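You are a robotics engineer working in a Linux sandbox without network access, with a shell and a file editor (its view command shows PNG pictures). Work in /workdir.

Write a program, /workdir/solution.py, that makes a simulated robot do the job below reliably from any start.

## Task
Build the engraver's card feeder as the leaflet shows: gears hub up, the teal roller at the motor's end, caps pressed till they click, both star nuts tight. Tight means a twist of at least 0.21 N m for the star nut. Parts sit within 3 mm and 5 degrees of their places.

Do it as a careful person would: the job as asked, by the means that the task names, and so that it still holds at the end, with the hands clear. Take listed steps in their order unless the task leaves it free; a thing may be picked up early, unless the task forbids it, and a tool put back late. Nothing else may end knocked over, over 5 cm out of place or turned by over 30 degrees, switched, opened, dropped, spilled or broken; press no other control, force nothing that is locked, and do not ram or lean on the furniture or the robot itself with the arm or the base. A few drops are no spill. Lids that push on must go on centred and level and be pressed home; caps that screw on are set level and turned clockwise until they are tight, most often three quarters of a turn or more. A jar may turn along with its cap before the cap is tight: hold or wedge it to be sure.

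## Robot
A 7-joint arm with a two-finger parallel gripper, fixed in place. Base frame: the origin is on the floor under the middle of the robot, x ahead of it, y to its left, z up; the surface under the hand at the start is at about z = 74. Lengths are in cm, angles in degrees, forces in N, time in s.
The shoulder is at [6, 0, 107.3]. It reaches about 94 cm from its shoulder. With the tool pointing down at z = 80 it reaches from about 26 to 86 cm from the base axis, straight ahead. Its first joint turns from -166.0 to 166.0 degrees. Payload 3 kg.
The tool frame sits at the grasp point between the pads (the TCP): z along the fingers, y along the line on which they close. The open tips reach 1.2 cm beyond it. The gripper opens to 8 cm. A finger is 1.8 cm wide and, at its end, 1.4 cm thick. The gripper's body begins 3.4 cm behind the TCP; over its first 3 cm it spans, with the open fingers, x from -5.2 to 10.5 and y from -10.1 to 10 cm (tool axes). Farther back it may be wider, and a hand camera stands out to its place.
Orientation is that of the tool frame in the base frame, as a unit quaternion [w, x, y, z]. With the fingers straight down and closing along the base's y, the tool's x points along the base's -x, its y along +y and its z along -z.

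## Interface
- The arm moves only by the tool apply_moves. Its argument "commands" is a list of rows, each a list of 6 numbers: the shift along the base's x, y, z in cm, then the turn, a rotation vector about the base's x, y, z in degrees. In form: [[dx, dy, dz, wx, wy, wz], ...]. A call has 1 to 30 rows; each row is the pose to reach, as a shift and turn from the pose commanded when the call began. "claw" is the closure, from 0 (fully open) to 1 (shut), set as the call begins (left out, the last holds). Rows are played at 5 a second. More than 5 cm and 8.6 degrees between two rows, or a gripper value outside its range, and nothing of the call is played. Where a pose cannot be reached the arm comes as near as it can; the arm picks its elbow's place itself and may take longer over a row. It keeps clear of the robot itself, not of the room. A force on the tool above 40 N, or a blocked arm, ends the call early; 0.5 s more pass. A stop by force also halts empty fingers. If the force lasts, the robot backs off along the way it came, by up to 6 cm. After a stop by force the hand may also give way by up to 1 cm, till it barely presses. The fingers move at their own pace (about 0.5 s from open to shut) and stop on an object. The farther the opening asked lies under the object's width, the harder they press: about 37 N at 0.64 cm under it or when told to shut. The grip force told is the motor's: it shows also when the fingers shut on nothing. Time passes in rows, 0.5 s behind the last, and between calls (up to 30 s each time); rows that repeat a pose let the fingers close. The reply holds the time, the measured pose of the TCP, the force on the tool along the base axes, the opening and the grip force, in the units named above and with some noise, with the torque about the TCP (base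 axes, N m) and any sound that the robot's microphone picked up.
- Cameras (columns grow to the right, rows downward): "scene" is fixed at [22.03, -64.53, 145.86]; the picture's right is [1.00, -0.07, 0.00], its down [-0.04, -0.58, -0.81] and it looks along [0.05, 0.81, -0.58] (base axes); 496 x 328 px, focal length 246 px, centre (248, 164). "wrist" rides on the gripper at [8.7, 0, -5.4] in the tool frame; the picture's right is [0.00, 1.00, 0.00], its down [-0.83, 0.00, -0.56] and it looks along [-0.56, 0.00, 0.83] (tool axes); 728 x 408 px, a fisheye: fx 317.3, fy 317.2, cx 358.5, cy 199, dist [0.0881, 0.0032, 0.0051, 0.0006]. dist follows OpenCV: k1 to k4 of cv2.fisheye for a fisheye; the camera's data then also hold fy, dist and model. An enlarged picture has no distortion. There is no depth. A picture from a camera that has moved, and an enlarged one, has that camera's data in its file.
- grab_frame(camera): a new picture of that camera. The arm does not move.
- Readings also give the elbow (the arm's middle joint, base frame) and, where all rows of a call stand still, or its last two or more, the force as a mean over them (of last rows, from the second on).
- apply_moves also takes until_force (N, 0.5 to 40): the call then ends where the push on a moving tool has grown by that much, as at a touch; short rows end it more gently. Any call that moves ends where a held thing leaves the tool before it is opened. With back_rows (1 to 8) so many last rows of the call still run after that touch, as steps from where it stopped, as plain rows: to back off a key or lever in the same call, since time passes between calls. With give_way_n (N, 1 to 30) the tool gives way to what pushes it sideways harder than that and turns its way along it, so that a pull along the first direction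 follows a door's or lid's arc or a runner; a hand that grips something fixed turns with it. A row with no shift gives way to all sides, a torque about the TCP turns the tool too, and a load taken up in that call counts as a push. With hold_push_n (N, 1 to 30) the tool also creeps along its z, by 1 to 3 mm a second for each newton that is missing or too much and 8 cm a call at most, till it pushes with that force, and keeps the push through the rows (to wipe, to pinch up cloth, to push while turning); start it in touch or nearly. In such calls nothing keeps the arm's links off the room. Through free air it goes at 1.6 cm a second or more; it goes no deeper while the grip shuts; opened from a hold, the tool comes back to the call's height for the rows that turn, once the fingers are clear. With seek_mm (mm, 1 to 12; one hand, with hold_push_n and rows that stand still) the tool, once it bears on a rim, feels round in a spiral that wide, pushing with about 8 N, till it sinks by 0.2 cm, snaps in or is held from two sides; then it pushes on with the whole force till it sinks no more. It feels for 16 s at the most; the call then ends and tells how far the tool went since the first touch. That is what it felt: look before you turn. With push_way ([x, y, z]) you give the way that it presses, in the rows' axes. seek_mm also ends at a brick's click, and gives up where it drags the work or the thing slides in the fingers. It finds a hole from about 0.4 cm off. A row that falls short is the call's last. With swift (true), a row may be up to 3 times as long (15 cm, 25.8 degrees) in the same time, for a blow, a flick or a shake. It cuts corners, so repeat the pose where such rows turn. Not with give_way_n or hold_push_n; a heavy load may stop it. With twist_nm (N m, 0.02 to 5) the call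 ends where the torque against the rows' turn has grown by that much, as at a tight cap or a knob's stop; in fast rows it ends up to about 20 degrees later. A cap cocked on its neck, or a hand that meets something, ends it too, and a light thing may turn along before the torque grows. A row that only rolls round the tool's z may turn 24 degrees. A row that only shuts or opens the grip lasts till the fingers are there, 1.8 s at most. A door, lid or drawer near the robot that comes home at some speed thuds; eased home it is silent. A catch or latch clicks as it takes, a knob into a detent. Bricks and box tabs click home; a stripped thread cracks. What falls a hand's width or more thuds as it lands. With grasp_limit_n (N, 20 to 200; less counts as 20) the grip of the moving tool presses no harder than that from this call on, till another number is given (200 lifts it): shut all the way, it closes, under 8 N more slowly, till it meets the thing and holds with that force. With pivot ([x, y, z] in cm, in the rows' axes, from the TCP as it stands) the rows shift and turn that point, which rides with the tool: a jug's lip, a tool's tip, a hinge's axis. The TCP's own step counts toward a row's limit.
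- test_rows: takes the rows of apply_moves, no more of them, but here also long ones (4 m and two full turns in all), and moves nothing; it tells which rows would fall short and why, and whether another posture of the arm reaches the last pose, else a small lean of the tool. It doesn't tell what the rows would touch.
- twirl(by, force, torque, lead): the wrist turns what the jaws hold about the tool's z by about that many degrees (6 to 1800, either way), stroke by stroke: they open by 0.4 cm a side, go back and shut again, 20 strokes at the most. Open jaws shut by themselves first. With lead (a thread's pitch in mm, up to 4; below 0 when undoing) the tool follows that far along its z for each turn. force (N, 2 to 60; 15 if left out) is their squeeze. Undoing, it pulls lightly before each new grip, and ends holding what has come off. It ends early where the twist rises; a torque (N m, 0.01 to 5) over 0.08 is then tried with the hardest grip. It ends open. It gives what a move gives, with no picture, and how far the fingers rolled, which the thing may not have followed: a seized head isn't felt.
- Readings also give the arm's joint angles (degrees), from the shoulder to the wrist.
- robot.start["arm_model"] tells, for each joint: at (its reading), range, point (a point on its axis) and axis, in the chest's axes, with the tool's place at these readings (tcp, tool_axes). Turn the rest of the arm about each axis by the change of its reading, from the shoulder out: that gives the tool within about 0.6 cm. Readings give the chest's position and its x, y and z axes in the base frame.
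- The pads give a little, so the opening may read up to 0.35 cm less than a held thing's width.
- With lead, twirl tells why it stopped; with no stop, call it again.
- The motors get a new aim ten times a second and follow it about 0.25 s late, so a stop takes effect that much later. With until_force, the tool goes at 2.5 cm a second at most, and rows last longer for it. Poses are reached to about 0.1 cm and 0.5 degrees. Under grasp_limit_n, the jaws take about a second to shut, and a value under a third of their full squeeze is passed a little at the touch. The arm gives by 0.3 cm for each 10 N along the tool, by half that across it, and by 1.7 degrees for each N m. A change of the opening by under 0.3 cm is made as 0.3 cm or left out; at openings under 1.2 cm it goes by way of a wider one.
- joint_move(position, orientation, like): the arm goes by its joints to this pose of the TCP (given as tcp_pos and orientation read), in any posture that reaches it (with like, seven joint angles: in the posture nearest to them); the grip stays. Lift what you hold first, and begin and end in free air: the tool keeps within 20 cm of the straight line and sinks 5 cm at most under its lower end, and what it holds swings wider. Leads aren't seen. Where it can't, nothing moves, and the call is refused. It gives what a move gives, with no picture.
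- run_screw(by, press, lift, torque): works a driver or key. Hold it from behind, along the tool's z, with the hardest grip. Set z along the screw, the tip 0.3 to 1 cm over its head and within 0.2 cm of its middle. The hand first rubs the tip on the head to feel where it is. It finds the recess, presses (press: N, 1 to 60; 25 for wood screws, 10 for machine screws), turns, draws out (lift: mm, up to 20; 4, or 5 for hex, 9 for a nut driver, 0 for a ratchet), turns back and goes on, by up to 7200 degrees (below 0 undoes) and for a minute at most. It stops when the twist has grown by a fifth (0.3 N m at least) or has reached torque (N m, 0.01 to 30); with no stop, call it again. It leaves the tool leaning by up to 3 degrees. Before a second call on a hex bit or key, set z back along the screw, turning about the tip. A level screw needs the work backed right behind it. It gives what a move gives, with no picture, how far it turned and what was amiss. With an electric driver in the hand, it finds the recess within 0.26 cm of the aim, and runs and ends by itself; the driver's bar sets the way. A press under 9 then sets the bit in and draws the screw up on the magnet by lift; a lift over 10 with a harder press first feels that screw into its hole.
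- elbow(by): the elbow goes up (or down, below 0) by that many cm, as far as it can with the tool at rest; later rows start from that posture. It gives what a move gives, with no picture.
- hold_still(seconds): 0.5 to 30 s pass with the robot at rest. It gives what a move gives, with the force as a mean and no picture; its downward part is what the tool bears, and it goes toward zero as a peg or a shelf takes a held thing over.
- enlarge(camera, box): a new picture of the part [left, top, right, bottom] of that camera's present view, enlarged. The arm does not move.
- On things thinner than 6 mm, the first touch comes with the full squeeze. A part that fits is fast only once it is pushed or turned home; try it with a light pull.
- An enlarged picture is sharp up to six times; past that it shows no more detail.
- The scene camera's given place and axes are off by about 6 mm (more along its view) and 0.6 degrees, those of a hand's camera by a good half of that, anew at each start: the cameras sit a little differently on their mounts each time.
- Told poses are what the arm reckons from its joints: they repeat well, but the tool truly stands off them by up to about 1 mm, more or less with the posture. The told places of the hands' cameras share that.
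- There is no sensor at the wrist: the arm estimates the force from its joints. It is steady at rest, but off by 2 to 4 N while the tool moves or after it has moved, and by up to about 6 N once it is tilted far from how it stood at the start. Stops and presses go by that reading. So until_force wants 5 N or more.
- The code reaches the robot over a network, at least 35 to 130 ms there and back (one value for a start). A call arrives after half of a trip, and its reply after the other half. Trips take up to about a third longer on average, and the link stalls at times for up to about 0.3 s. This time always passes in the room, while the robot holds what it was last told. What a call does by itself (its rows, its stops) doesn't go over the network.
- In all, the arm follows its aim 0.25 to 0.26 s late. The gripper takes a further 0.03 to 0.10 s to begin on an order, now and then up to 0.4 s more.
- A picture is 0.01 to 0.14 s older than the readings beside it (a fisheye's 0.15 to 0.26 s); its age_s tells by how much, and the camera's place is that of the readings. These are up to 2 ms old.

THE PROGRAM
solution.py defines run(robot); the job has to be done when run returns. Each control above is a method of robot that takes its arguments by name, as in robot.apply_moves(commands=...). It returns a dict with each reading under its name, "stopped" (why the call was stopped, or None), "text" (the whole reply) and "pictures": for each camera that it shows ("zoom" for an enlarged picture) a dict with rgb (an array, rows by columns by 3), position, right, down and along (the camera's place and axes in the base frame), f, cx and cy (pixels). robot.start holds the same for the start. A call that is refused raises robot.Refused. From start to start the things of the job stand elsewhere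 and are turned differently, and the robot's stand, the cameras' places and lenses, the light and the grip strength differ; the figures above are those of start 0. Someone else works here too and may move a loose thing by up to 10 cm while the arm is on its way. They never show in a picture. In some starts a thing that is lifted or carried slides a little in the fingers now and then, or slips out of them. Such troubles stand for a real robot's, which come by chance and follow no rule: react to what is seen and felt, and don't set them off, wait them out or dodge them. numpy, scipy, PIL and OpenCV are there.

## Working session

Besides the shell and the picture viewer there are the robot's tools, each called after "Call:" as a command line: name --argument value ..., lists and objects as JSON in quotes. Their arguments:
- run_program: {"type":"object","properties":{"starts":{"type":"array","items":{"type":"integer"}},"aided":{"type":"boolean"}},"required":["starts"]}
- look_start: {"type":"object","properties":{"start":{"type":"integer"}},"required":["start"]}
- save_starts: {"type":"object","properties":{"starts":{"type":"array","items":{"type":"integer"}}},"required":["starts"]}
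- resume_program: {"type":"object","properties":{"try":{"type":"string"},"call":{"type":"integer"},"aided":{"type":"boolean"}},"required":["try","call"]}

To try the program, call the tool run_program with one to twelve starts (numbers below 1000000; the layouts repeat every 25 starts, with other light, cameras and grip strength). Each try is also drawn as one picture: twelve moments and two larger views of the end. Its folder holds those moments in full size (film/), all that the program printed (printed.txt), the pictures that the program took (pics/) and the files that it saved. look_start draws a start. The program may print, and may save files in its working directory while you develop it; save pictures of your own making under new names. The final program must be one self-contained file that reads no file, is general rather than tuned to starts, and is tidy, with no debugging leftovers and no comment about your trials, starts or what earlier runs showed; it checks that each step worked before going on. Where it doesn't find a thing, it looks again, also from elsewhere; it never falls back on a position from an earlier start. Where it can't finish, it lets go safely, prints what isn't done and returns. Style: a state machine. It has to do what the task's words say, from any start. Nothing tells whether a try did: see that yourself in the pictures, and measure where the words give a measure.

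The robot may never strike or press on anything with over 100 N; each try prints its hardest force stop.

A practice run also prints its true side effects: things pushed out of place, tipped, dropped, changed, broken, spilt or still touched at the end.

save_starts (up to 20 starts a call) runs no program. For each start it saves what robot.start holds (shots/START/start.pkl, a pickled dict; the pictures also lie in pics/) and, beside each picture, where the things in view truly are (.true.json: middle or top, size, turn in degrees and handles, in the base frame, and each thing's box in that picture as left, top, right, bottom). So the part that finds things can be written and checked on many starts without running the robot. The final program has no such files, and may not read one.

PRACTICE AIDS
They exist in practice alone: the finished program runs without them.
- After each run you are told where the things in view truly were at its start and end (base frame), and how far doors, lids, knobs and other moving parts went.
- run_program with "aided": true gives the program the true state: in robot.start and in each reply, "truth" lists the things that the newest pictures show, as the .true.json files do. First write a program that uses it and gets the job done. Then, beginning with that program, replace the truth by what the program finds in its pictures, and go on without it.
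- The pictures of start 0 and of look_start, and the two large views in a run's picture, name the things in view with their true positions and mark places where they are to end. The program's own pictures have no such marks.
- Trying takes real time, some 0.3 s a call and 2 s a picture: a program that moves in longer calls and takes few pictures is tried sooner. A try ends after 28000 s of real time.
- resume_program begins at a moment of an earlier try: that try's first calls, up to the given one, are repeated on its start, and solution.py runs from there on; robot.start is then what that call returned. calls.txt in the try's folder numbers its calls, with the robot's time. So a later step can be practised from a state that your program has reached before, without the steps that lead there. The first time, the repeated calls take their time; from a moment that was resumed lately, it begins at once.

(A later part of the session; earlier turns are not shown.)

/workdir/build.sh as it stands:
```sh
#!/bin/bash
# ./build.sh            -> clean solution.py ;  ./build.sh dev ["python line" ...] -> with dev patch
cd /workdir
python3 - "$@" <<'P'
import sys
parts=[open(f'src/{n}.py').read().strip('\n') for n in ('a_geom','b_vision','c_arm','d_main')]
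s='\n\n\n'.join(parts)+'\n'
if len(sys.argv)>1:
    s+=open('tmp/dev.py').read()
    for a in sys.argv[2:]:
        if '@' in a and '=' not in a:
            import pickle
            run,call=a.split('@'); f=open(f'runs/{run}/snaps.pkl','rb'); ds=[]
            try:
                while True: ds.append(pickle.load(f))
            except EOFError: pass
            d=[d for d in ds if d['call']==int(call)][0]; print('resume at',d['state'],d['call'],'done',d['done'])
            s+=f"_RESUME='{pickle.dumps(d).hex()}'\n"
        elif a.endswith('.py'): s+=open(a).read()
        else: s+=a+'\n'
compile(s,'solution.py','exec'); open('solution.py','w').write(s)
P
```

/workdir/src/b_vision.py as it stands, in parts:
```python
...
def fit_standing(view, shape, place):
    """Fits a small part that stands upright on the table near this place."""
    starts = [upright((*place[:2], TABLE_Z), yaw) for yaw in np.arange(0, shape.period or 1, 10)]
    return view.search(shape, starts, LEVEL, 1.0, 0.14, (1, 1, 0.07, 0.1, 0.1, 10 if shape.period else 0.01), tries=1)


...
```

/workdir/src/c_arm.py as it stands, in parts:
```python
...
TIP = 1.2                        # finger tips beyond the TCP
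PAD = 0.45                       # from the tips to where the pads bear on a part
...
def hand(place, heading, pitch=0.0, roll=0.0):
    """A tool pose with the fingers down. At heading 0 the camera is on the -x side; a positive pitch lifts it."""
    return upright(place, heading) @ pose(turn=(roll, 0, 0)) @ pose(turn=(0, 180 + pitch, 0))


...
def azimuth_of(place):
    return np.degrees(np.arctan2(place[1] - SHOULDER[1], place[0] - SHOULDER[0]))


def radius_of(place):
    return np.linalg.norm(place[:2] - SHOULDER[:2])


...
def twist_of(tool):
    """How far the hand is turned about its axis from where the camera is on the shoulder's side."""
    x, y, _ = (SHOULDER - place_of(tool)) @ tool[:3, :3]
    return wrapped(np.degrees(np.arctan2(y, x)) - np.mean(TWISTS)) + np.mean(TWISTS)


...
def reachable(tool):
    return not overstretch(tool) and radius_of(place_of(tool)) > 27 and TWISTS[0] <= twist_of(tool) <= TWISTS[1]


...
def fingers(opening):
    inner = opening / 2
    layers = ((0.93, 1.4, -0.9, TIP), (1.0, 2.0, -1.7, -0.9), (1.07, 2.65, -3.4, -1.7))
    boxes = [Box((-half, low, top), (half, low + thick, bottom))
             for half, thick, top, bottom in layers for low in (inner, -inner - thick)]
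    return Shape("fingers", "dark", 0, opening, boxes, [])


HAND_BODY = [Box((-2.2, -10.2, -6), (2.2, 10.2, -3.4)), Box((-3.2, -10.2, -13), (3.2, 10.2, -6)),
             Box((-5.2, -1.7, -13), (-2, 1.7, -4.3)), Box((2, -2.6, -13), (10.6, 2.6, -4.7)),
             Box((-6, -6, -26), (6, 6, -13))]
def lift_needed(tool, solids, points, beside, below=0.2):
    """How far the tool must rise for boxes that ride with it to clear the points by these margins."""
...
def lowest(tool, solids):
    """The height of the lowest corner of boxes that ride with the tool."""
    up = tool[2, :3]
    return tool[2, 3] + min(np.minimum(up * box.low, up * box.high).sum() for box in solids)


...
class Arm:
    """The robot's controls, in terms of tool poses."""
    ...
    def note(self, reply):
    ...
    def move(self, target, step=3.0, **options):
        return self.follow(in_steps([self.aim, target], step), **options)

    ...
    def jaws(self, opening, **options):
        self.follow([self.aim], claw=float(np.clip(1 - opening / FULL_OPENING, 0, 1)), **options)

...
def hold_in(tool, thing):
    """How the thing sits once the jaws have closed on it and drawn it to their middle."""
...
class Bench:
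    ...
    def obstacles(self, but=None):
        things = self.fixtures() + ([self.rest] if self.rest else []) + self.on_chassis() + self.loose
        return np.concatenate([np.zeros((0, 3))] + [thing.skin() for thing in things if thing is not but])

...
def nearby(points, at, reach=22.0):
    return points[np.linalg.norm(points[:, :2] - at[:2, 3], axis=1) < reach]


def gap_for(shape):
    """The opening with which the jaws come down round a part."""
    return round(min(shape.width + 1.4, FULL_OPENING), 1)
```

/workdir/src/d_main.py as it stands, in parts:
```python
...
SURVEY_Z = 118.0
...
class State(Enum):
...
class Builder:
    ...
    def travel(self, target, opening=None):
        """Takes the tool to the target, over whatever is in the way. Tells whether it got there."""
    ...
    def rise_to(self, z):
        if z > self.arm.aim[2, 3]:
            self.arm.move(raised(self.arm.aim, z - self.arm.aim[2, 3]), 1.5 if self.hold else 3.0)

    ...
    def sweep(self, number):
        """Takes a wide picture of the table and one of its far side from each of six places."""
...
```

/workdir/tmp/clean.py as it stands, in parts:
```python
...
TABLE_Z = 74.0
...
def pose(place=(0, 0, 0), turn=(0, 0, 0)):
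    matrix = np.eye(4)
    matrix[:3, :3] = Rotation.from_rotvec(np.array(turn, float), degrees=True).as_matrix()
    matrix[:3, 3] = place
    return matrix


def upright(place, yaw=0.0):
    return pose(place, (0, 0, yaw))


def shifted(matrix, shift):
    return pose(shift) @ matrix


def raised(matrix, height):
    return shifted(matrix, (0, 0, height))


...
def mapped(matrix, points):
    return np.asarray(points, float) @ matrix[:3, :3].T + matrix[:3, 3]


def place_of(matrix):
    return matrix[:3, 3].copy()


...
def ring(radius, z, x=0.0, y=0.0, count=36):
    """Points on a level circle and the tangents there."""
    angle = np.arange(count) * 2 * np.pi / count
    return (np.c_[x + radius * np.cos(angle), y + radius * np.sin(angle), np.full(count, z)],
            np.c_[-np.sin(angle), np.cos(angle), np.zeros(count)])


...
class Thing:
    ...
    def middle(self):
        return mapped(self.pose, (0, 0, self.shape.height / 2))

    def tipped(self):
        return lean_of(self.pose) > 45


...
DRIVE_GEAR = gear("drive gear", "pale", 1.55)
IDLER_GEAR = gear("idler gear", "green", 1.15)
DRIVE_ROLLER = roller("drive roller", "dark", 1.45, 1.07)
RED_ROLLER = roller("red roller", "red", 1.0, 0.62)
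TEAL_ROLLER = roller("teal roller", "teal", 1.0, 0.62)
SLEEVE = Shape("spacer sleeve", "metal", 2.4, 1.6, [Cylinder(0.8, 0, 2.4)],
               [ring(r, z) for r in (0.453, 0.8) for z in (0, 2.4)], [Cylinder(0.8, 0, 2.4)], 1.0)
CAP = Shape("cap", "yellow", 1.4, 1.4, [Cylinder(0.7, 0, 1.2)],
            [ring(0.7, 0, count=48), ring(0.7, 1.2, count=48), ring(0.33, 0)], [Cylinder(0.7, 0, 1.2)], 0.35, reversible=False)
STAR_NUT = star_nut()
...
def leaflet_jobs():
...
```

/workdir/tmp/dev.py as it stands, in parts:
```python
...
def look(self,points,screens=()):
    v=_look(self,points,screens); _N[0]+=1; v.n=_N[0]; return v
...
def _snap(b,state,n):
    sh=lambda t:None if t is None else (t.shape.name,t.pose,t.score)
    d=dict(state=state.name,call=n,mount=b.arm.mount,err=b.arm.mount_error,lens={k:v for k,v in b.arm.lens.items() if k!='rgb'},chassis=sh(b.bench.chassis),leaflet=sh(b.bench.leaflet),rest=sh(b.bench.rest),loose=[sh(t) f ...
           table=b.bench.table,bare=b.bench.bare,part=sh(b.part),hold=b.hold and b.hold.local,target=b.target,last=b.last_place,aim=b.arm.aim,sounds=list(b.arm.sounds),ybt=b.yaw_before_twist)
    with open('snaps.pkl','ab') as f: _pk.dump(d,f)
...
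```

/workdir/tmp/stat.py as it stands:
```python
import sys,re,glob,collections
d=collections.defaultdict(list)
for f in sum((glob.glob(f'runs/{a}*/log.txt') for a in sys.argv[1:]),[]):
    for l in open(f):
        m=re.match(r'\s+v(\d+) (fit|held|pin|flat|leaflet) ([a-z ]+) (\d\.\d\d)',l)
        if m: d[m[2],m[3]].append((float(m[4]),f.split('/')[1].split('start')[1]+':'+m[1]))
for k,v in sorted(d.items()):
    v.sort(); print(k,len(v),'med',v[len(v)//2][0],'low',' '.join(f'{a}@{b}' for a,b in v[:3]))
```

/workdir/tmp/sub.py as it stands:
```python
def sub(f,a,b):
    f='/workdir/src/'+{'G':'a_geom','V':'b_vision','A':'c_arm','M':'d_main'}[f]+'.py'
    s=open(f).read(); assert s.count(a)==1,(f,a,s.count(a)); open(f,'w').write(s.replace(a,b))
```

View /workdir/tmp/a.png

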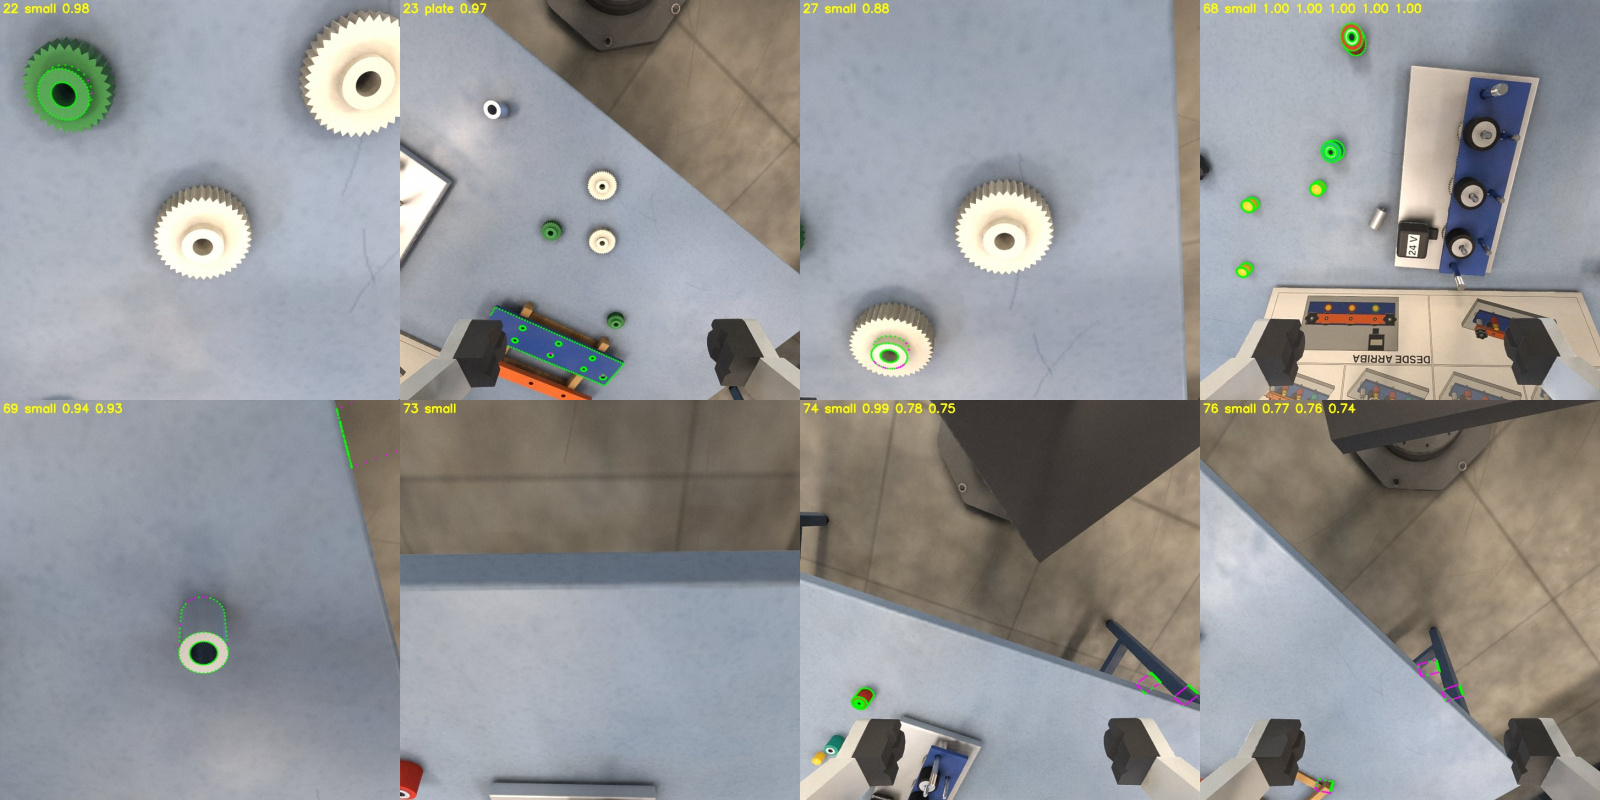

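```bash
cd /workdir && python3 tmp/stat.py 027; for s in 36 38 39; do echo == $s; grep -n -i -B2 -A1 "force on the tool\|above 40\|force stop\|too hard\|exceed" runs/027_start$s/log.txt | cut -c1-220; done; grep -h -o "q7 -\?[0-9]* .*" runs/027_*/log.txt | sed -E 's/q7 -?[0-9]+ //; s/[0-9.]+/N/g' | cut -c1-70 | sort | uniq -c | sort -rn | head -20
```

```text
('fit', 'chassis') 236 med 0.9 low 0.49@26:75 0.62@57:55 0.72@29:43
('flat', 'chassis') 62 med 0.93 low 0.49@26:75 0.66@26:77 0.82@40:17
('held', 'bearing bar') 10 med 0.93 low 0.89@31:93 0.9@57:93 0.92@27:97
('held', 'cap') 30 med 0.84 low 0.65@53:88 0.68@31:78 0.68@31:83
('held', 'deck') 12 med 0.94 low 0.85@57:40 0.87@29:40 0.91@35:40
('held', 'drive gear') 36 med 0.84 low 0.72@53:24 0.74@29:20 0.76@29:28
('held', 'drive roller') 36 med 0.9 low 0.85@34:48 0.86@29:44 0.86@39:50
('held', 'idler gear') 27 med 0.85 low 0.78@26:32 0.79@29:32 0.79@34:32
('held', 'red roller') 20 med 0.96 low 0.86@53:74 0.93@53:70 0.94@39:74
('held', 'spacer sleeve') 33 med 0.95 low 0.83@26:81 0.84@26:79 0.84@34:60
('held', 'star nut') 20 med 0.8 low 0.67@39:109 0.71@34:95 0.73@57:97
('held', 'teal roller') 10 med 0.96 low 0.91@35:64 0.93@29:64 0.93@31:66
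('leaflet', 'leaflet') 12 med 0.82 low 0.76@35:13 0.79@29:13 0.79@34:13
('pin', 'bearing bar') 10 med 0.94 low 0.89@29:92 0.9@35:92 0.91@57:94
('pin', 'cap') 60 med 0.98 low 0.89@29:77 0.89@29:82 0.89@29:83
('pin', 'deck') 12 med 0.95 low 0.9@31:43 0.92@29:41 0.92@57:41
('pin', 'drive gear') 36 med 0.86 low 0.72@29:25 0.78@26:25 0.8@39:25
('pin', 'drive roller') 39 med 0.95 low 0.9@31:51 0.91@26:53 0.91@38:45
('pin', 'idler gear') 24 med 0.95 low 0.84@29:37 0.88@57:37 0.9@35:37
('pin', 'red roller') 20 med 0.99 low 0.97@35:69 0.98@38:74 0.98@53:71
('pin', 'spacer sleeve') 22 med 0.94 low 0.3@57:57 0.82@29:61 0.86@35:61
('pin', 'star nut') 66 med 0.89 low 0.11@39:111 0.73@29:96 0.75@29:98
('pin', 'teal roller') 10 med 0.99 low 0.98@31:67 0.98@34:65 0.98@57:67
== 36
441-  c365 t499 apply 1 {} -> [45.0, 36.66, 83.99] F[0.4, -1.3, 2.2] w0.0 g29.4 q3 -25 q7 -60  
442-  c366 t500 apply 3 {'until_force': 8} -> [45.03, 36.65, 82.74] F[1.4, 1.0, 0.6] w0.0 g29.4 q3 -23 q7 -62  
443:  c367 t504 apply 21 {'until_force': 28} -> [45.07, 36.66, 82.42] F[1.3, 0.6, 1.2] w0.0 g29.8 q3 -23 q7 -62 stopped in row 17: the force on the tool changed by as much as was ask {'heard': 'snap'}
444-  c368 t505 apply 1 {} -> [44.93, 36.66, 84.87] F[0.4, 0.6, 0.1] w0.0 g29.4 q3 -24 q7 -60  
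--
475-  c393 t535 apply 1 {} -> [41.17, 32.56, 83.97] F[-0.1, 0.3, 1.0] w0.0 g29.0 q3 -26 q7 -60  
476-  c394 t536 apply 3 {'until_force': 8} -> [41.18, 32.57, 82.78] F[0.7, 0.5, 1.3] w0.0 g30.0 q3 -24 q7 -61  
477:  c395 t540 apply 22 {'until_force': 28} -> [41.21, 32.61, 82.42] F[-0.2, -0.7, 0.7] w0.0 g30.4 q3 -25 q7 -62 stopped in row 16: the force on the tool changed by as much as was ask {'heard': 'snap'}
478-  c396 t541 apply 1 {} -> [41.23, 32.61, 84.89] F[0.5, -0.1, 0.3] w0.0 g29.9 q3 -28 q7 -59  
--
510-  c422 t574 apply 1 {} -> [37.37, 28.51, 84.01] F[1.2, 0.5, 1.3] w0.0 g19.7 q3 -21 q7 -59  
511-  c423 t575 apply 3 {'until_force': 8} -> [37.33, 28.5, 82.85] F[1.1, 0.2, 1.2] w0.0 g20.1 q3 -23 q7 -63  
512:  c424 t579 apply 22 {'until_force': 28} -> [37.39, 28.46, 82.43] F[1.9, -1.7, 1.9] w0.0 g19.6 q3 -22 q7 -64 stopped in row 15: the force on the tool changed by as much as was ask {'heard': 'snap'}
513-  c425 t579 apply 1 {} -> [37.39, 28.44, 84.83] F[1.6, -0.3, -0.4] w0.0 g19.7 q3 -24 q7 -59  
--
534-  c441 t602 apply 1 {'until_force': 12} -> [44.98, 32.81, 83.5] F[-0.2, 1.2, 0.0] w2.15 g39.1 q3 -32 q7 -24  
535-  c442 t603 apply 6 {'until_force': 8} -> [44.94, 32.83, 82.7] F[-0.3, 0.4, 0.0] w2.15 g39.1 q3 -31 q7 -24  
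536:  c443 t605 apply 5 {'until_force': 8} -> [44.98, 32.91, 81.35] F[0.6, 0.2, 1.0] w2.15 g38.3 q3 -29 q7 -25 stopped in row 5: the force on the tool changed by as much as was aske 
537-  c444 t610 apply 21 {'until_force': 18} -> [44.97, 32.76, 81.09] F[0.5, -0.4, 0.3] w2.15 g39.3 q3 -28 q7 -25  
--
561-  c463 t632 apply 1 {'until_force': 12} -> [49.16, 37.34, 84.23] F[1.1, 0.5, 1.2] w2.81 g38.9 q3 -23 q7 -53  
562-  c464 t634 apply 6 {'until_force': 8} -> [49.2, 37.36, 83.37] F[1.1, 0.5, 0.2] w2.81 g39.6 q3 -23 q7 -54  
563:  c465 t635 apply 6 {'until_force': 8} -> [49.17, 37.36, 83.25] F[1.5, 0.5, 0.4] w2.81 g39.1 q3 -23 q7 -54 stopped in row 3: the force on the tool changed by as much as was aske 
564-SCREW  c465
--
575-  c475 t796 apply 1 {} -> [49.24, 37.45, 84.92] F[1.2, 0.5, -0.1] w1.62 g0.0 q3 -1 q7 -23  
576-  c476 t797 apply 2 {'until_force': 8} -> [49.27, 37.33, 83.77] F[1.7, 0.8, 0.6] w1.62 g0.1 q3 -1 q7 -24  
577:  c477 t799 apply 8 {'until_force': 8} -> [49.25, 37.37, 83.51] F[2.6, 1.0, 0.9] w1.62 g0.1 q3 -1 q7 -23 stopped in row 6: the force on the tool changed by as much as was aske 
578-  c478 t801 apply 8 {'hold_push_n': 30} -> [49.25, 37.37, 83.51] F[-7.0, -7.0, 31.4] w1.62 g0.4 q3 -0 q7 -24  
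--
587-  c486 t813 apply 3 {} -> [49.26, 37.38, 84.98] F[-0.5, 0.7, 0.7] w1.58 g0.0 q3 -4 q7 -5  
588-  c487 t814 apply 3 {'until_force': 8} -> [49.23, 37.39, 83.79] F[-0.4, 0.8, 1.0] w1.58 g0.1 q3 -4 q7 -5  
589:  c488 t816 apply 8 {'until_force': 8} -> [49.24, 37.39, 83.52] F[-0.1, 0.9, 0.7] w1.58 g0.0 q3 -4 q7 -5 stopped in row 6: the force on the tool changed by as much as was aske 
590-  c489 t818 apply 8 {'hold_push_n': 30} -> [49.25, 37.39, 83.52] F[-9.0, -6.9, 29.1] w1.58 g0.0 q3 -4 q7 -5  
--
614-  c509 t848 apply 1 {'until_force': 12} -> [36.96, 24.29, 84.23] F[0.9, -0.2, -0.3] w2.81 g38.9 q3 3 q7 -38  
615-  c510 t849 apply 6 {'until_force': 8} -> [36.96, 24.3, 83.42] F[0.9, 0.3, 0.5] w2.81 g38.7 q3 3 q7 -38  
616:  c511 t850 apply 6 {'until_force': 8} -> [36.95, 24.28, 83.24] F[0.3, 0.0, 0.5] w2.81 g39.2 q3 3 q7 -37 stopped in row 3: the force on the tool changed by as much as was aske 
617-SCREW  c511
--
628-  c521 t1013 apply 1 {} -> [36.87, 24.19, 85.02] F[0.3, 0.3, -0.8] w1.58 g0.0 q3 31 q7 -71  
629-  c522 t1014 apply 3 {'until_force': 8} -> [36.85, 24.21, 83.8] F[0.0, -0.7, -0.1] w1.58 g0.0 q3 30 q7 -69  
630:  c523 t1016 apply 8 {'until_force': 8} -> [36.84, 24.2, 83.54] F[-0.1, -1.1, -0.5] w1.58 g0.2 q3 29 q7 -68 stopped in row 5: the force on the tool changed by as much as was aske 
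631-  c524 t1018 apply 8 {'hold_push_n': 30} -> [36.85, 24.21, 83.53] F[-7.3, -7.0, 29.2] w1.58 g0.5 q3 29 q7 -68  
632:  c525 t1020 apply 20 {'hold_push_n': 30} -> [36.97, 24.24, 83.57] F[-0.1, 0.8, -0.6] w1.58 g0.1 q3 27 q7 -53 stopped in row 10: the force on the tool passed its limit at 49 N (the 
633-  c526 t1022 apply 4 {} -> [36.98, 24.21, 85.95] F[0.3, -0.4, -1.6] w1.58 g0.0 q3 29 q7 -58  
--
639-  c531 t1026 apply 1 {} -> [36.89, 24.3, 84.96] F[0.8, 0.1, 0.7] w1.65 g0.1 q3 28 q7 -56  
640-  c532 t1028 apply 3 {'until_force': 8} -> [36.91, 24.28, 83.79] F[0.6, -0.1, 1.8] w1.65 g0.1 q3 27 q7 -53  
641:  c533 t1029 apply 8 {'until_force': 8} -> [36.89, 24.31, 83.53] F[-0.1, 0.2, 0.3] w1.65 g0.8 q3 27 q7 -52 stopped in row 5: the force on the tool changed by as much as was aske 
642-  c534 t1031 apply 8 {'hold_push_n': 30} -> [36.94, 24.32, 83.53] F[-5.7, -2.5, 28.8] w1.72 g1.9 q3 27 q7 -52  
643:  c535 t1032 apply 20 {'hold_push_n': 30} -> [36.97, 24.35, 83.52] F[-0.5, 0.0, 0.1] w1.65 g0.1 q3 27 q7 -52 stopped in row 2: the force on the tool passed its limit at 46 N (the  
644-  c536 t1034 apply 4 {} -> [37.04, 24.35, 86.0] F[0.5, -0.7, -0.7] w1.65 g0.1 q3 29 q7 -57  
--
650-  c541 t1038 apply 1 {} -> [36.92, 24.2, 84.88] F[0.2, -0.6, 1.3] w1.55 g0.1 q3 29 q7 -55  
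651-  c542 t1040 apply 2 {'until_force': 8} -> [36.89, 24.22, 83.7] F[0.2, 0.5, 1.2] w1.55 g0.0 q3 28 q7 -52  
652:  c543 t1041 apply 8 {'until_force': 8} -> [36.85, 24.25, 83.52] F[-0.3, -0.2, 0.5] w1.55 g0.0 q3 27 q7 -52 stopped in row 5: the force on the tool changed by as much as was aske 
653-  c544 t1043 apply 8 {'hold_push_n': 30} -> [36.89, 24.26, 83.52] F[-6.5, -2.9, 28.5] w1.55 g1.0 q3 27 q7 -52  
654:  c545 t1044 apply 20 {'hold_push_n': 30} -> [36.98, 24.27, 83.58] F[-0.8, -0.4, 0.0] w1.55 g0.0 q3 27 q7 -50 stopped in row 3: the force on the tool passed its limit at 42 N (the  
655-  c546 t1046 apply 4 {} -> [37.02, 24.25, 85.95] F[-0.4, 1.6, -1.6] w1.55 g0.0 q3 29 q7 -55  
--
661-  c551 t1050 apply 1 {} -> [36.81, 24.25, 84.95] F[-0.1, 1.0, 0.2] w1.55 g0.0 q3 29 q7 -53  
662-  c552 t1052 apply 3 {'until_force': 8} -> [36.91, 24.18, 83.79] F[0.0, -0.4, 0.3] w1.55 g0.0 q3 28 q7 -50  
663:  c553 t1053 apply 8 {'until_force': 8} -> [36.89, 24.18, 83.52] F[-1.4, -0.4, 2.7] w1.55 g0.1 q3 27 q7 -50 stopped in row 5: the force on the tool changed by as much as was aske 
664-  c554 t1055 apply 8 {'hold_push_n': 30} -> [36.93, 24.19, 83.52] F[-4.9, -8.6, 29.7] w1.58 g1.7 q3 27 q7 -49  
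665:  c555 t1056 apply 20 {'hold_push_n': 30} -> [36.92, 24.2, 83.57] F[-0.5, 0.2, 0.4] w1.55 g0.1 q3 28 q7 -50 stopped in row 2: the force on the tool passed its limit at 40 N (the  
666-  c556 t1058 apply 4 {} -> [36.96, 24.19, 86.01] F[1.1, 0.2, -0.2] w1.55 g0.0 q3 29 q7 -55  
--
672-  c561 t1063 apply 1 {} -> [36.88, 24.23, 84.98] F[0.5, -0.4, -0.2] w1.58 g0.1 q3 29 q7 -53  
673-  c562 t1064 apply 3 {'until_force': 8} -> [36.89, 24.23, 83.8] F[0.8, -0.9, 0.5] w1.58 g0.2 q3 28 q7 -50  
674:  c563 t1066 apply 8 {'until_force': 8} -> [36.89, 24.22, 83.53] F[-1.3, -0.5, 2.4] w1.58 g0.0 q3 28 q7 -50 stopped in row 5: the force on the tool changed by as much as was aske 
675-  c564 t1068 apply 8 {'hold_push_n': 30} -> [36.9, 24.24, 83.53] F[-5.0, -8.5, 28.4] w1.58 g0.0 q3 28 q7 -49  
== 38
312-  c261 t367 apply 1 {'until_force': 12} -> [38.36, 27.62, 84.66] F[1.0, -0.6, 0.3] w1.44 g42.0 q3 -7 q7 -18  
313-  c262 t369 apply 6 {'until_force': 8} -> [38.38, 27.73, 83.75] F[0.6, -0.2, 0.3] w1.44 g41.8 q3 -6 q7 -20  
314:  c263 t371 apply 11 {'until_force': 8} -> [38.39, 27.73, 82.53] F[0.4, -0.2, 0.4] w1.44 g42.1 q3 -5 q7 -20 stopped in row 5: the force on the tool changed by as much as was aske 
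315-  c264 t376 apply 21 {'until_force': 18} -> [38.46, 27.63, 82.38] F[0.1, 0.4, -0.9] w1.44 g41.9 q3 -5 q7 -20  
--
425-  c352 t490 apply 1 {} -> [49.25, 37.81, 83.89] F[0.6, -0.2, 0.8] w0.0 g24.5 q3 0 q7 -41  
426-  c353 t491 apply 2 {'until_force': 8} -> [49.18, 37.9, 82.81] F[1.2, -0.5, 0.9] w0.0 g24.7 q3 0 q7 -41  
427:  c354 t496 apply 22 {'until_force': 28} -> [49.21, 37.94, 82.38] F[0.5, -0.6, 2.3] w0.0 g23.8 q3 1 q7 -41 stopped in row 18: the force on the tool changed by as much as was ask {'heard': 'snap'}
428-  c355 t496 apply 1 {} -> [49.21, 37.86, 84.85] F[0.6, -1.0, -0.9] w0.0 g24.1 q3 1 q7 -41  
--
459-  c380 t529 apply 1 {} -> [44.54, 34.81, 83.98] F[1.2, -0.4, 0.2] w0.0 g31.1 q3 1 q7 -40  
460-  c381 t531 apply 3 {'until_force': 8} -> [44.55, 34.81, 82.77] F[0.8, -1.3, 1.5] w0.0 g31.6 q3 1 q7 -40  
461:  c382 t535 apply 22 {'until_force': 28} -> [44.56, 34.82, 82.38] F[-0.9, -1.0, 2.7] w0.0 g31.5 q3 1 q7 -40 stopped in row 18: the force on the tool changed by as much as was ask {'heard': 'snap'}
462-  c383 t536 apply 1 {} -> [44.53, 34.78, 84.9] F[1.5, -0.2, -1.1] w0.0 g31.2 q3 2 q7 -40  
--
493-  c408 t568 apply 1 {} -> [39.87, 31.78, 83.95] F[-0.7, 0.2, -0.2] w0.0 g31.8 q3 4 q7 -33  
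494-  c409 t570 apply 2 {'until_force': 8} -> [39.81, 31.81, 82.73] F[0.8, -0.8, 0.0] w0.0 g31.6 q3 4 q7 -33  
495:  c410 t574 apply 21 {'until_force': 28} -> [39.81, 31.81, 82.37] F[0.3, -1.4, 1.4] w0.0 g32.8 q3 4 q7 -32 stopped in row 16: the force on the tool changed by as much as was ask {'heard': 'snap'}
496-  c411 t574 apply 1 {} -> [39.77, 31.79, 84.85] F[1.3, 0.1, -0.7] w0.0 g32.1 q3 5 q7 -33  
--
542-  c447 t626 apply 1 {'until_force': 12} -> [53.49, 37.5, 84.22] F[0.0, -0.7, 1.4] w2.81 g42.4 q3 2 q7 -38  
543-  c448 t627 apply 6 {'until_force': 8} -> [53.55, 37.47, 83.39] F[-0.3, -0.8, 0.6] w2.81 g42.1 q3 3 q7 -39  
544:  c449 t628 apply 6 {'until_force': 8} -> [53.56, 37.49, 83.24] F[-0.4, -0.9, 0.8] w2.81 g42.0 q3 3 q7 -39 stopped in row 3: the force on the tool changed by as much as was aske 
545-SCREW  c449
--
556-  c459 t794 apply 1 {} -> [53.55, 37.5, 84.89] F[1.6, 0.1, -0.2] w1.62 g0.1 q3 12 q7 -17  
557-  c460 t795 apply 2 {'until_force': 8} -> [53.57, 37.49, 83.74] F[-0.1, -0.4, 1.3] w1.62 g0.0 q3 11 q7 -16  
558:  c461 t797 apply 8 {'until_force': 8} -> [53.54, 37.49, 83.49] F[1.0, -0.6, 0.9] w1.62 g0.2 q3 11 q7 -16 stopped in row 6: the force on the tool changed by as much as was aske 
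559-  c462 t799 apply 8 {'hold_push_n': 30} -> [53.56, 37.49, 83.49] F[-8.7, -8.5, 30.6] w1.66 g1.3 q3 11 q7 -16  
--
568-  c470 t811 apply 3 {} -> [53.55, 37.5, 84.91] F[0.6, -0.9, -1.1] w1.62 g0.1 q3 8 q7 1  
569-  c471 t812 apply 2 {'until_force': 8} -> [53.57, 37.49, 83.74] F[1.0, -1.2, 0.8] w1.62 g0.0 q3 7 q7 2  
570:  c472 t814 apply 8 {'until_force': 8} -> [53.56, 37.5, 83.51] F[0.0, -1.0, 1.4] w1.62 g0.0 q3 7 q7 2 stopped in row 6: the force on the tool changed by as much as was aske 
571-  c473 t816 apply 8 {'hold_push_n': 30} -> [53.56, 37.5, 83.51] F[-9.2, -8.6, 29.6] w1.62 g0.1 q3 7 q7 2  
--
613-  c507 t864 apply 1 {'until_force': 12} -> [38.4, 27.68, 84.23] F[0.2, -0.9, 0.6] w2.81 g41.7 q3 29 q7 -30  
614-  c508 t866 apply 6 {'until_force': 8} -> [38.42, 27.69, 83.32] F[0.7, -0.9, -0.2] w2.81 g41.7 q3 27 q7 -28  
615:  c509 t867 apply 6 {'until_force': 8} -> [38.42, 27.67, 83.22] F[1.4, -1.2, 0.6] w2.81 g42.0 q3 27 q7 -28 stopped in row 3: the force on the tool changed by as much as was aske 
616-SCREW  c509
--
627-  c519 t1035 apply 1 {} -> [38.35, 27.67, 84.91] F[1.1, -0.9, 0.0] w1.58 g0.0 q3 33 q7 -67  
628-  c520 t1036 apply 2 {'until_force': 8} -> [38.35, 27.63, 83.73] F[0.7, -1.2, 0.8] w1.58 g0.1 q3 31 q7 -64  
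629:  c521 t1038 apply 8 {'until_force': 8} -> [38.35, 27.65, 83.51] F[0.9, -0.6, -0.3] w1.58 g0.8 q3 31 q7 -64 stopped in row 4: the force on the tool changed by as much as was aske 
630-  c522 t1040 apply 8 {'hold_push_n': 30} -> [38.39, 27.7, 83.52] F[-5.0, -4.9, 29.7] w1.66 g3.2 q3 31 q7 -63  
--
638-  c529 t1051 apply 1 {} -> [38.34, 27.68, 84.87] F[-0.1, -0.2, -1.9] w1.58 g0.1 q3 25 q7 -28  
639-  c530 t1052 apply 2 {'until_force': 8} -> [38.34, 27.71, 83.72] F[-0.6, -0.6, 0.3] w1.58 g0.1 q3 24 q7 -26  
640:  c531 t1053 apply 8 {'until_force': 8} -> [38.35, 27.66, 83.5] F[0.4, 0.3, -0.5] w1.58 g0.1 q3 24 q7 -26 stopped in row 4: the force on the tool passed its limit at 40 N (the  
641-  c532 t1055 apply 8 {'hold_push_n': 30} -> [38.38, 27.67, 83.49] F[-6.4, -5.4, 28.5] w1.62 g1.0 q3 24 q7 -26  
== 39
316-  c266 t369 apply 1 {'until_force': 12} -> [38.09, 44.93, 84.68] F[0.5, -0.9, -2.3] w1.45 g23.7 q3 10 q7 16  
317-  c267 t371 apply 6 {'until_force': 8} -> [38.09, 44.85, 83.84] F[0.4, -1.2, -1.5] w1.45 g23.6 q3 10 q7 16  
318:  c268 t373 apply 11 {'until_force': 8} -> [38.12, 44.85, 82.58] F[-0.3, -0.6, -0.3] w1.45 g24.1 q3 10 q7 16 stopped in row 6: the force on the tool changed by as much as was aske 
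319-  c269 t377 apply 21 {'until_force': 18} -> [38.08, 44.78, 82.35] F[-0.2, -0.4, -0.8] w1.45 g23.9 q3 10 q7 16  
--
417-  c347 t470 apply 1 {} -> [24.41, 38.97, 84.38] F[-0.5, -1.4, -0.7] w1.32 g23.6 q3 27 q7 -32  
418-  c348 t472 apply 2 {'until_force': 12} -> [24.42, 38.95, 82.56] F[-0.4, -0.7, -1.5] w1.32 g24.2 q3 24 q7 -28  
419:  c349 t473 apply 6 {'until_force': 8} -> [24.44, 38.96, 82.03] F[0.4, -2.0, -1.2] w1.32 g23.6 q3 24 q7 -27 stopped in row 6: the force on the tool changed by as much as was aske 
420-  c350 t478 apply 21 {'until_force': 18} -> [24.4, 38.88, 81.79] F[0.0, 0.3, -2.0] w1.32 g23.9 q3 23 q7 -27  
--
431-  c359 t486 apply 1 {} -> [24.32, 38.96, 83.97] F[0.7, 0.5, -1.2] w0.0 g18.6 q3 27 q7 -31  
432-  c360 t487 apply 3 {'until_force': 8} -> [24.37, 38.93, 82.79] F[0.8, -0.6, -1.1] w0.0 g17.9 q3 25 q7 -29  
433:  c361 t491 apply 22 {'until_force': 28} -> [24.38, 38.95, 82.43] F[-1.4, -1.2, -1.4] w0.0 g18.5 q3 25 q7 -28 stopped in row 15: the force on the tool changed by as much as was ask {'heard': 'snap'}
434-  c362 t492 apply 1 {} -> [24.35, 38.9, 84.83] F[-0.4, -1.2, -1.7] w0.0 g18.4 q3 28 q7 -33  
--
465-  c387 t528 apply 1 {} -> [29.81, 40.3, 83.94] F[-1.3, -1.0, -1.4] w0.0 g18.6 q3 26 q7 -29  
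466-  c388 t529 apply 2 {'until_force': 8} -> [29.85, 40.24, 82.81] F[0.4, -1.0, -0.9] w0.0 g19.7 q3 24 q7 -27  
467:  c389 t533 apply 22 {'until_force': 28} -> [29.86, 40.23, 82.46] F[-1.6, -1.9, 0.9] w0.0 g18.4 q3 24 q7 -26 stopped in row 16: the force on the tool changed by as much as was ask {'heard': 'snap'}
468-  c390 t534 apply 1 {} -> [29.86, 40.19, 84.83] F[-0.3, -0.2, -1.5] w0.0 g18.5 q3 26 q7 -30  
--
488-  c406 t554 apply 2 {'until_force': 12} -> [35.3, 41.44, 82.56] F[0.2, -0.7, -1.0] w1.32 g23.9 q3 22 q7 -27  
489-  c407 t556 apply 6 {'until_force': 8} -> [35.3, 41.5, 81.71] F[0.6, -1.6, -1.3] w1.32 g24.0 q3 22 q7 -26  
490:  c408 t557 apply 2 {'until_force': 8} -> [35.31, 41.51, 81.38] F[0.0, -1.6, -1.1] w1.32 g24.0 q3 22 q7 -26 stopped in row 2: the force on the tool changed by as much as was aske 
491-RELEASE  c408
--
499-  c415 t563 apply 1 {} -> [35.25, 41.52, 83.91] F[0.4, -1.0, -0.6] w0.0 g19.1 q3 24 q7 -28  
500-  c416 t564 apply 2 {'until_force': 8} -> [35.35, 41.55, 82.77] F[0.0, -1.5, -0.7] w0.0 g19.0 q3 22 q7 -26  
501:  c417 t568 apply 22 {'until_force': 28} -> [35.38, 41.52, 82.44] F[-1.2, -2.0, 3.2] w0.0 g18.2 q3 22 q7 -26 stopped in row 17: the force on the tool changed by as much as was ask {'heard': 'snap'}
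502-  c418 t569 apply 1 {} -> [35.27, 41.5, 84.82] F[-0.4, -1.0, -1.3] w0.0 g18.2 q3 24 q7 -28  
--
565-  c465 t633 apply 1 {'until_force': 12} -> [20.53, 40.63, 84.17] F[-0.7, -0.7, -0.3] w2.84 g24.2 q3 30 q7 -30  
566-  c466 t635 apply 6 {'until_force': 8} -> [20.46, 40.65, 83.34] F[-0.6, 0.0, -1.7] w2.84 g24.2 q3 28 q7 -28  
567:  c467 t636 apply 6 {'until_force': 8} -> [20.46, 40.64, 83.21] F[-0.2, 0.5, -0.9] w2.84 g24.1 q3 28 q7 -28 stopped in row 3: the force on the tool changed by as much as was aske 
568-SCREW  c467
--
579-  c477 t793 apply 1 {} -> [20.41, 40.51, 84.95] F[-0.9, -1.5, -0.4] w1.55 g0.0 q3 49 q7 -64  
580-  c478 t794 apply 3 {'until_force': 8} -> [20.48, 40.6, 83.7] F[-1.2, -1.5, 0.3] w1.55 g0.2 q3 45 q7 -60  
581:  c479 t796 apply 8 {'until_force': 8} -> [20.47, 40.58, 83.57] F[-0.7, -1.4, 0.6] w1.55 g0.0 q3 45 q7 -60 stopped in row 5: the force on the tool changed by as much as was aske 
582-  c480 t798 apply 8 {'hold_push_n': 30} -> [20.5, 40.63, 83.57] F[-2.2, -7.3, 30.7] w1.68 g2.8 q3 45 q7 -59  
583:  c481 t799 apply 21 {'hold_push_n': 30} -> [20.57, 40.69, 83.59] F[-1.0, -0.8, -0.5] w1.55 g0.0 q3 45 q7 -58 stopped in row 3: the force on the tool passed its limit at 52 N (the  
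584-  c482 t800 apply 4 {} -> [20.51, 40.73, 86.01] F[-0.6, -1.1, -1.8] w1.55 g0.1 q3 51 q7 -65  
--
590-  c487 t805 apply 1 {} -> [20.5, 40.57, 84.91] F[-0.4, -1.4, 0.6] w1.55 g0.1 q3 49 q7 -62  
591-  c488 t806 apply 2 {'until_force': 8} -> [20.48, 40.56, 83.7] F[0.0, -1.8, -0.9] w1.55 g0.0 q3 46 q7 -59  
592:  c489 t807 apply 8 {'until_force': 8} -> [20.51, 40.58, 83.57] F[-0.5, -2.1, -1.0] w1.55 g0.1 q3 45 q7 -59 stopped in row 3: the force on the tool changed by as much as was aske 
593-  c490 t809 apply 8 {'hold_push_n': 30} -> [20.53, 40.63, 83.54] F[-1.4, -9.0, 27.4] w1.42 g0.0 q3 45 q7 -58  
--
601-  c497 t820 apply 1 {} -> [20.47, 40.6, 84.95] F[0.4, -2.2, -0.4] w1.55 g0.1 q3 40 q7 -25  
602-  c498 t821 apply 3 {'until_force': 8} -> [20.41, 40.65, 83.67] F[-0.4, -0.8, -0.8] w1.55 g0.0 q3 37 q7 -21  
603:  c499 t822 apply 8 {'until_force': 8} -> [20.45, 40.61, 83.55] F[-0.1, -1.9, -0.4] w1.58 g0.2 q3 37 q7 -21 stopped in row 5: the force on the tool changed by as much as was aske 
604-  c500 t824 apply 8 {'hold_push_n': 30} -> [20.47, 40.63, 83.54] F[1.1, -12.0, 30.7] w1.58 g0.6 q3 37 q7 -21  
605:  c501 t826 apply 20 {'hold_push_n': 30} -> [20.51, 40.64, 83.53] F[0.2, -2.3, 2.5] w1.55 g0.6 q3 36 q7 -12 stopped in row 7: the force on the tool passed its limit at 51 N (the  
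606-  c502 t828 apply 4 {} -> [20.56, 40.66, 86.02] F[-0.5, -0.6, -0.1] w1.55 g0.0 q3 40 q7 -19  
--
612-  c507 t832 apply 1 {} -> [20.39, 40.59, 84.95] F[-1.0, -0.8, -0.2] w1.55 g0.0 q3 39 q7 -16  
613-  c508 t833 apply 3 {'until_force': 8} -> [20.44, 40.66, 83.7] F[0.1, -1.5, 0.0] w1.55 g0.0 q3 36 q7 -13  
614:  c509 t835 apply 8 {'until_force': 8} -> [20.48, 40.62, 83.54] F[-1.2, -4.0, 4.6] w1.55 g0.0 q3 36 q7 -12 stopped in row 5: the force on the tool changed by as much as was aske 
615-  c510 t837 apply 8 {'hold_push_n': 30} -> [20.51, 40.64, 83.53] F[-1.6, -9.9, 29.2] w1.52 g0.0 q3 36 q7 -12  
--
657-  c543 t883 apply 1 {'until_force': 12} -> [37.97, 44.86, 84.17] F[0.1, -0.9, -1.5] w2.84 g24.2 q3 36 q7 -20  
658-  c544 t884 apply 6 {'until_force': 8} -> [38.02, 44.82, 83.4] F[-1.3, -1.0, 0.0] w2.84 g24.1 q3 35 q7 -20  
659:  c545 t886 apply 6 {'until_force': 8} -> [37.99, 44.81, 83.25] F[-0.5, -1.0, 0.9] w2.84 g24.1 q3 34 q7 -20 stopped in row 5: the force on the tool changed by as much as was aske 
660-SCREW  c545
--
671-  c555 t1046 apply 1 {} -> [38.04, 44.54, 84.94] F[-1.3, -1.3, -0.6] w1.58 g0.1 q3 -3 q7 -10  
672-  c556 t1047 apply 3 {'until_force': 8} -> [38.01, 44.57, 83.65] F[-1.1, -0.9, -0.8] w1.58 g0.0 q3 -3 q7 -10  
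673:  c557 t1049 apply 8 {'until_force': 8} -> [38.01, 44.54, 83.51] F[-1.3, -3.3, 3.3] w1.58 g0.1 q3 -3 q7 -10 stopped in row 5: the force on the tool changed by as much as was aske 
674-  c558 t1051 apply 8 {'hold_push_n': 30} -> [38.03, 44.54, 83.5] F[-7.6, -11.1, 30.5] w1.55 g0.0 q3 -3 q7 -10  
--
686-  c570 t1067 apply 1 {} -> [38.07, 44.56, 84.93] F[-1.1, -1.0, -0.8] w1.58 g0.1 q3 6 q7 -65  
687-  c571 t1069 apply 3 {'until_force': 8} -> [37.97, 44.56, 83.75] F[-0.5, -0.7, -1.0] w1.58 g0.0 q3 5 q7 -65  
688:  c572 t1070 apply 8 {'until_force': 8} -> [37.97, 44.56, 83.52] F[-1.0, -1.2, -1.1] w1.58 g0.1 q3 6 q7 -65 stopped in row 5: the force on the tool changed by as much as was aske 
689-  c573 t1072 apply 8 {'hold_push_n': 30} -> [38.05, 44.63, 83.52] F[-6.1, -9.9, 29.8] w1.72 g2.6 q3 6 q7 -65  
   3748  
    101  {'out of reach, approached as far as the arm can': 'row N (row N: joi
     77 stopped in row N: the force on the tool changed by as much as was aske
     40  {'fingers rolled': N, 'strokes': N}
     30 stopped in row N: the force on the tool changed by as much as was ask 
     20 the twist at the wrist rose to the torque asked for {'fingers rolled':
      6 stopped in row N: the held thing left the tool; the commanded pose is 
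      6 stopped in row N: the force on the tool passed its limit at N N (the  
      1 stopped in row N: the force on the tool passed its limit at N N (the 
```

```bash
cd /workdir/tmp
cat > e.py <<'E'
from sub import sub
sub('A','''    def aimed(self, point''','''    def elbow_swing(self):
        return abs(self.reply["joint angles"][2])

    def straighten(self):
        """Brings the elbow back over the line from the shoulder to the hand. The hand needs free air around it."""
        _, lean, _, bend, *_ = self.reply["joint angles"]
        like = [azimuth_of(place_of(self.tool)), lean, 0, bend, 0, 180 - lean - bend, -twist_of(self.tool)]
        self.note(self.robot.joint_move(position=self.reply["tcp_pos"], orientation=self.reply["orientation"],
                                        like=[float(angle) for angle in like]))
        self.aim = self.tool

    def aimed(self, point''')
sub('M','''        for _ in range(2):
            corners =''','''        for _ in range(2):
            if arm.elbow_swing() > (30 if arm.tool[2, 3] > FREE_Z - 12 else 65):
                self.rise_to(FREE_Z)
                arm.straighten()
            corners =''')
sub('M','self.rise_to(SURVEY_Z - 10)','self.rise_to(FREE_Z)')
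sub('M','SURVEY_Z = 118.0\n','FREE_Z = 108.0           # from here up the hand is clear of everything\nSURVEY_Z = 118.0\n')
E
python3 e.py
cat > x5.py <<'E'

def _EACH(b,state):
    if state is not State.CHOOSE: return state
    arm,bench=b.arm,b.bench; out=[]
    def keep(name,v):
        tr=arm.robot.r.hold_still(seconds=0.5).get('truth')
        out.append((name,dict(v.picture,rgb=cv2.imencode('.png',v.rgb)[1]),arm.tool,tr))
    jobs=leaflet_jobs()
    for k,shape in enumerate((DRIVE_GEAR,DRIVE_GEAR,IDLER_GEAR,IDLER_GEAR,DRIVE_ROLLER,SLEEVE,SLEEVE,TEAL_ROLLER,RED_ROLLER,CAP,CAP,STAR_NUT)):
        b.todo=[next(j for j in jobs if j.shape is shape)]
        sol=fingers(gap_for(shape)).solids+HAND_BODY; pick=None
        for pitch in (-28,-14,0):
            for t in [t for t in bench.loose if t.shape is shape and t.score>0]:
                for tw in (90,60,120,30,-70,0,-40,150,180):
                    g=hand(mapped(t.pose,(0,0,shape.grip_z+PAD)),azimuth_of(place_of(t.pose))+tw,pitch)@pose((0.6*np.sin(np.radians(pitch)),0,PAD-TIP))
                    g=raised(g,max(0,TABLE_Z+.2-lowest(g,sol[:2])))
                    if pick is None and radius_of(place_of(g))>38 and reachable(g) and not lift_needed(g,sol,nearby(bench.obstacles(t),g),.8): pick=t,g
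        if pick is None: continue
        t,g=pick; b.travel(raised(g,8),8.0); v=arm.look(t.middle()+ring(5,0)[0]); f=fit_standing(v,shape,t.middle())
        if f.score<.5: continue
        g=shifted(g,(place_of(f.pose)-place_of(t.pose))*(1,1,0))
        b.travel(raised(g,3),gap_for(shape)); arm.move(g,.8,until_force=12); arm.jaws(0)
        b.hold=hold_in(arm.tool,f); bench.loose.remove(t); b.rise_to(arm.aim[2,3]+3)
        pts=bench.obstacles(); tool=None
        for spot in sorted(bench.bare,key=lambda s:np.linalg.norm(s-place_of(bench.chassis.pose))):
            for tw in (90,-70):
                c=hand((spot[0],spot[1],TABLE_Z+6.2),azimuth_of(spot)+tw,88 if k%2 else 72)
                if tool is None and np.linalg.norm(pts[:,:2]-spot[:2],axis=1).min()>5 and not lift_needed(c,sol,nearby(pts,c,35),1.0): tool=c
        if tool is None: tool=arm.aim
        b.travel(tool); arm.jaws(8.0); mid=np.r_[arm.tool[:2,3],TABLE_Z]; b.hold=None; b.rise_to(92)
        bench.loose.append(Thing(shape,upright(mid),0))
        b.travel(arm.aimed(mid,34,azimuth_of(mid),10),8.0); keep(('wide',shape.name,mid),arm.look(mid+ring(22,0)[0]))
        tr=[np.array(o['centre']) for o in (out[-1][3]['things'] if isinstance(out[-1][3],dict) else out[-1][3]) if o['name'].split()[-1]==shape.name.split()[-1]]
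        if tr: mid=min(tr,key=lambda c:np.linalg.norm(c-mid))
        if mid[2]<70 or radius_of(mid)<38 or radius_of(mid)>75: continue
        bench.loose[-1].pose=upright((mid[0],mid[1],TABLE_Z))
        for tw,p in ((0,0),(90,-28)):
            b.travel(hand(mid+(0,0,8.7),azimuth_of(mid)+tw,p),8.0) if not lift_needed(hand(mid+(0,0,8.7),azimuth_of(mid)+tw,p),HAND_BODY,pts,1.0) else 0
            keep(('close',shape.name,mid),arm.look(mid+ring(6,0)[0]))
    b.sweep(0)
    for v in b.views: out.append((('sweep',None,None),dict(v.picture,rgb=cv2.imencode('.png',v.rgb)[1]),v.screens[0].pose,None))
    _pk.dump(out,open('tipped.pkl','wb')); _snap(b,state,0)
    return State.FINISH
E
cd .. && ./build.sh dev tmp/x5.py
```

```text
(no output)
```

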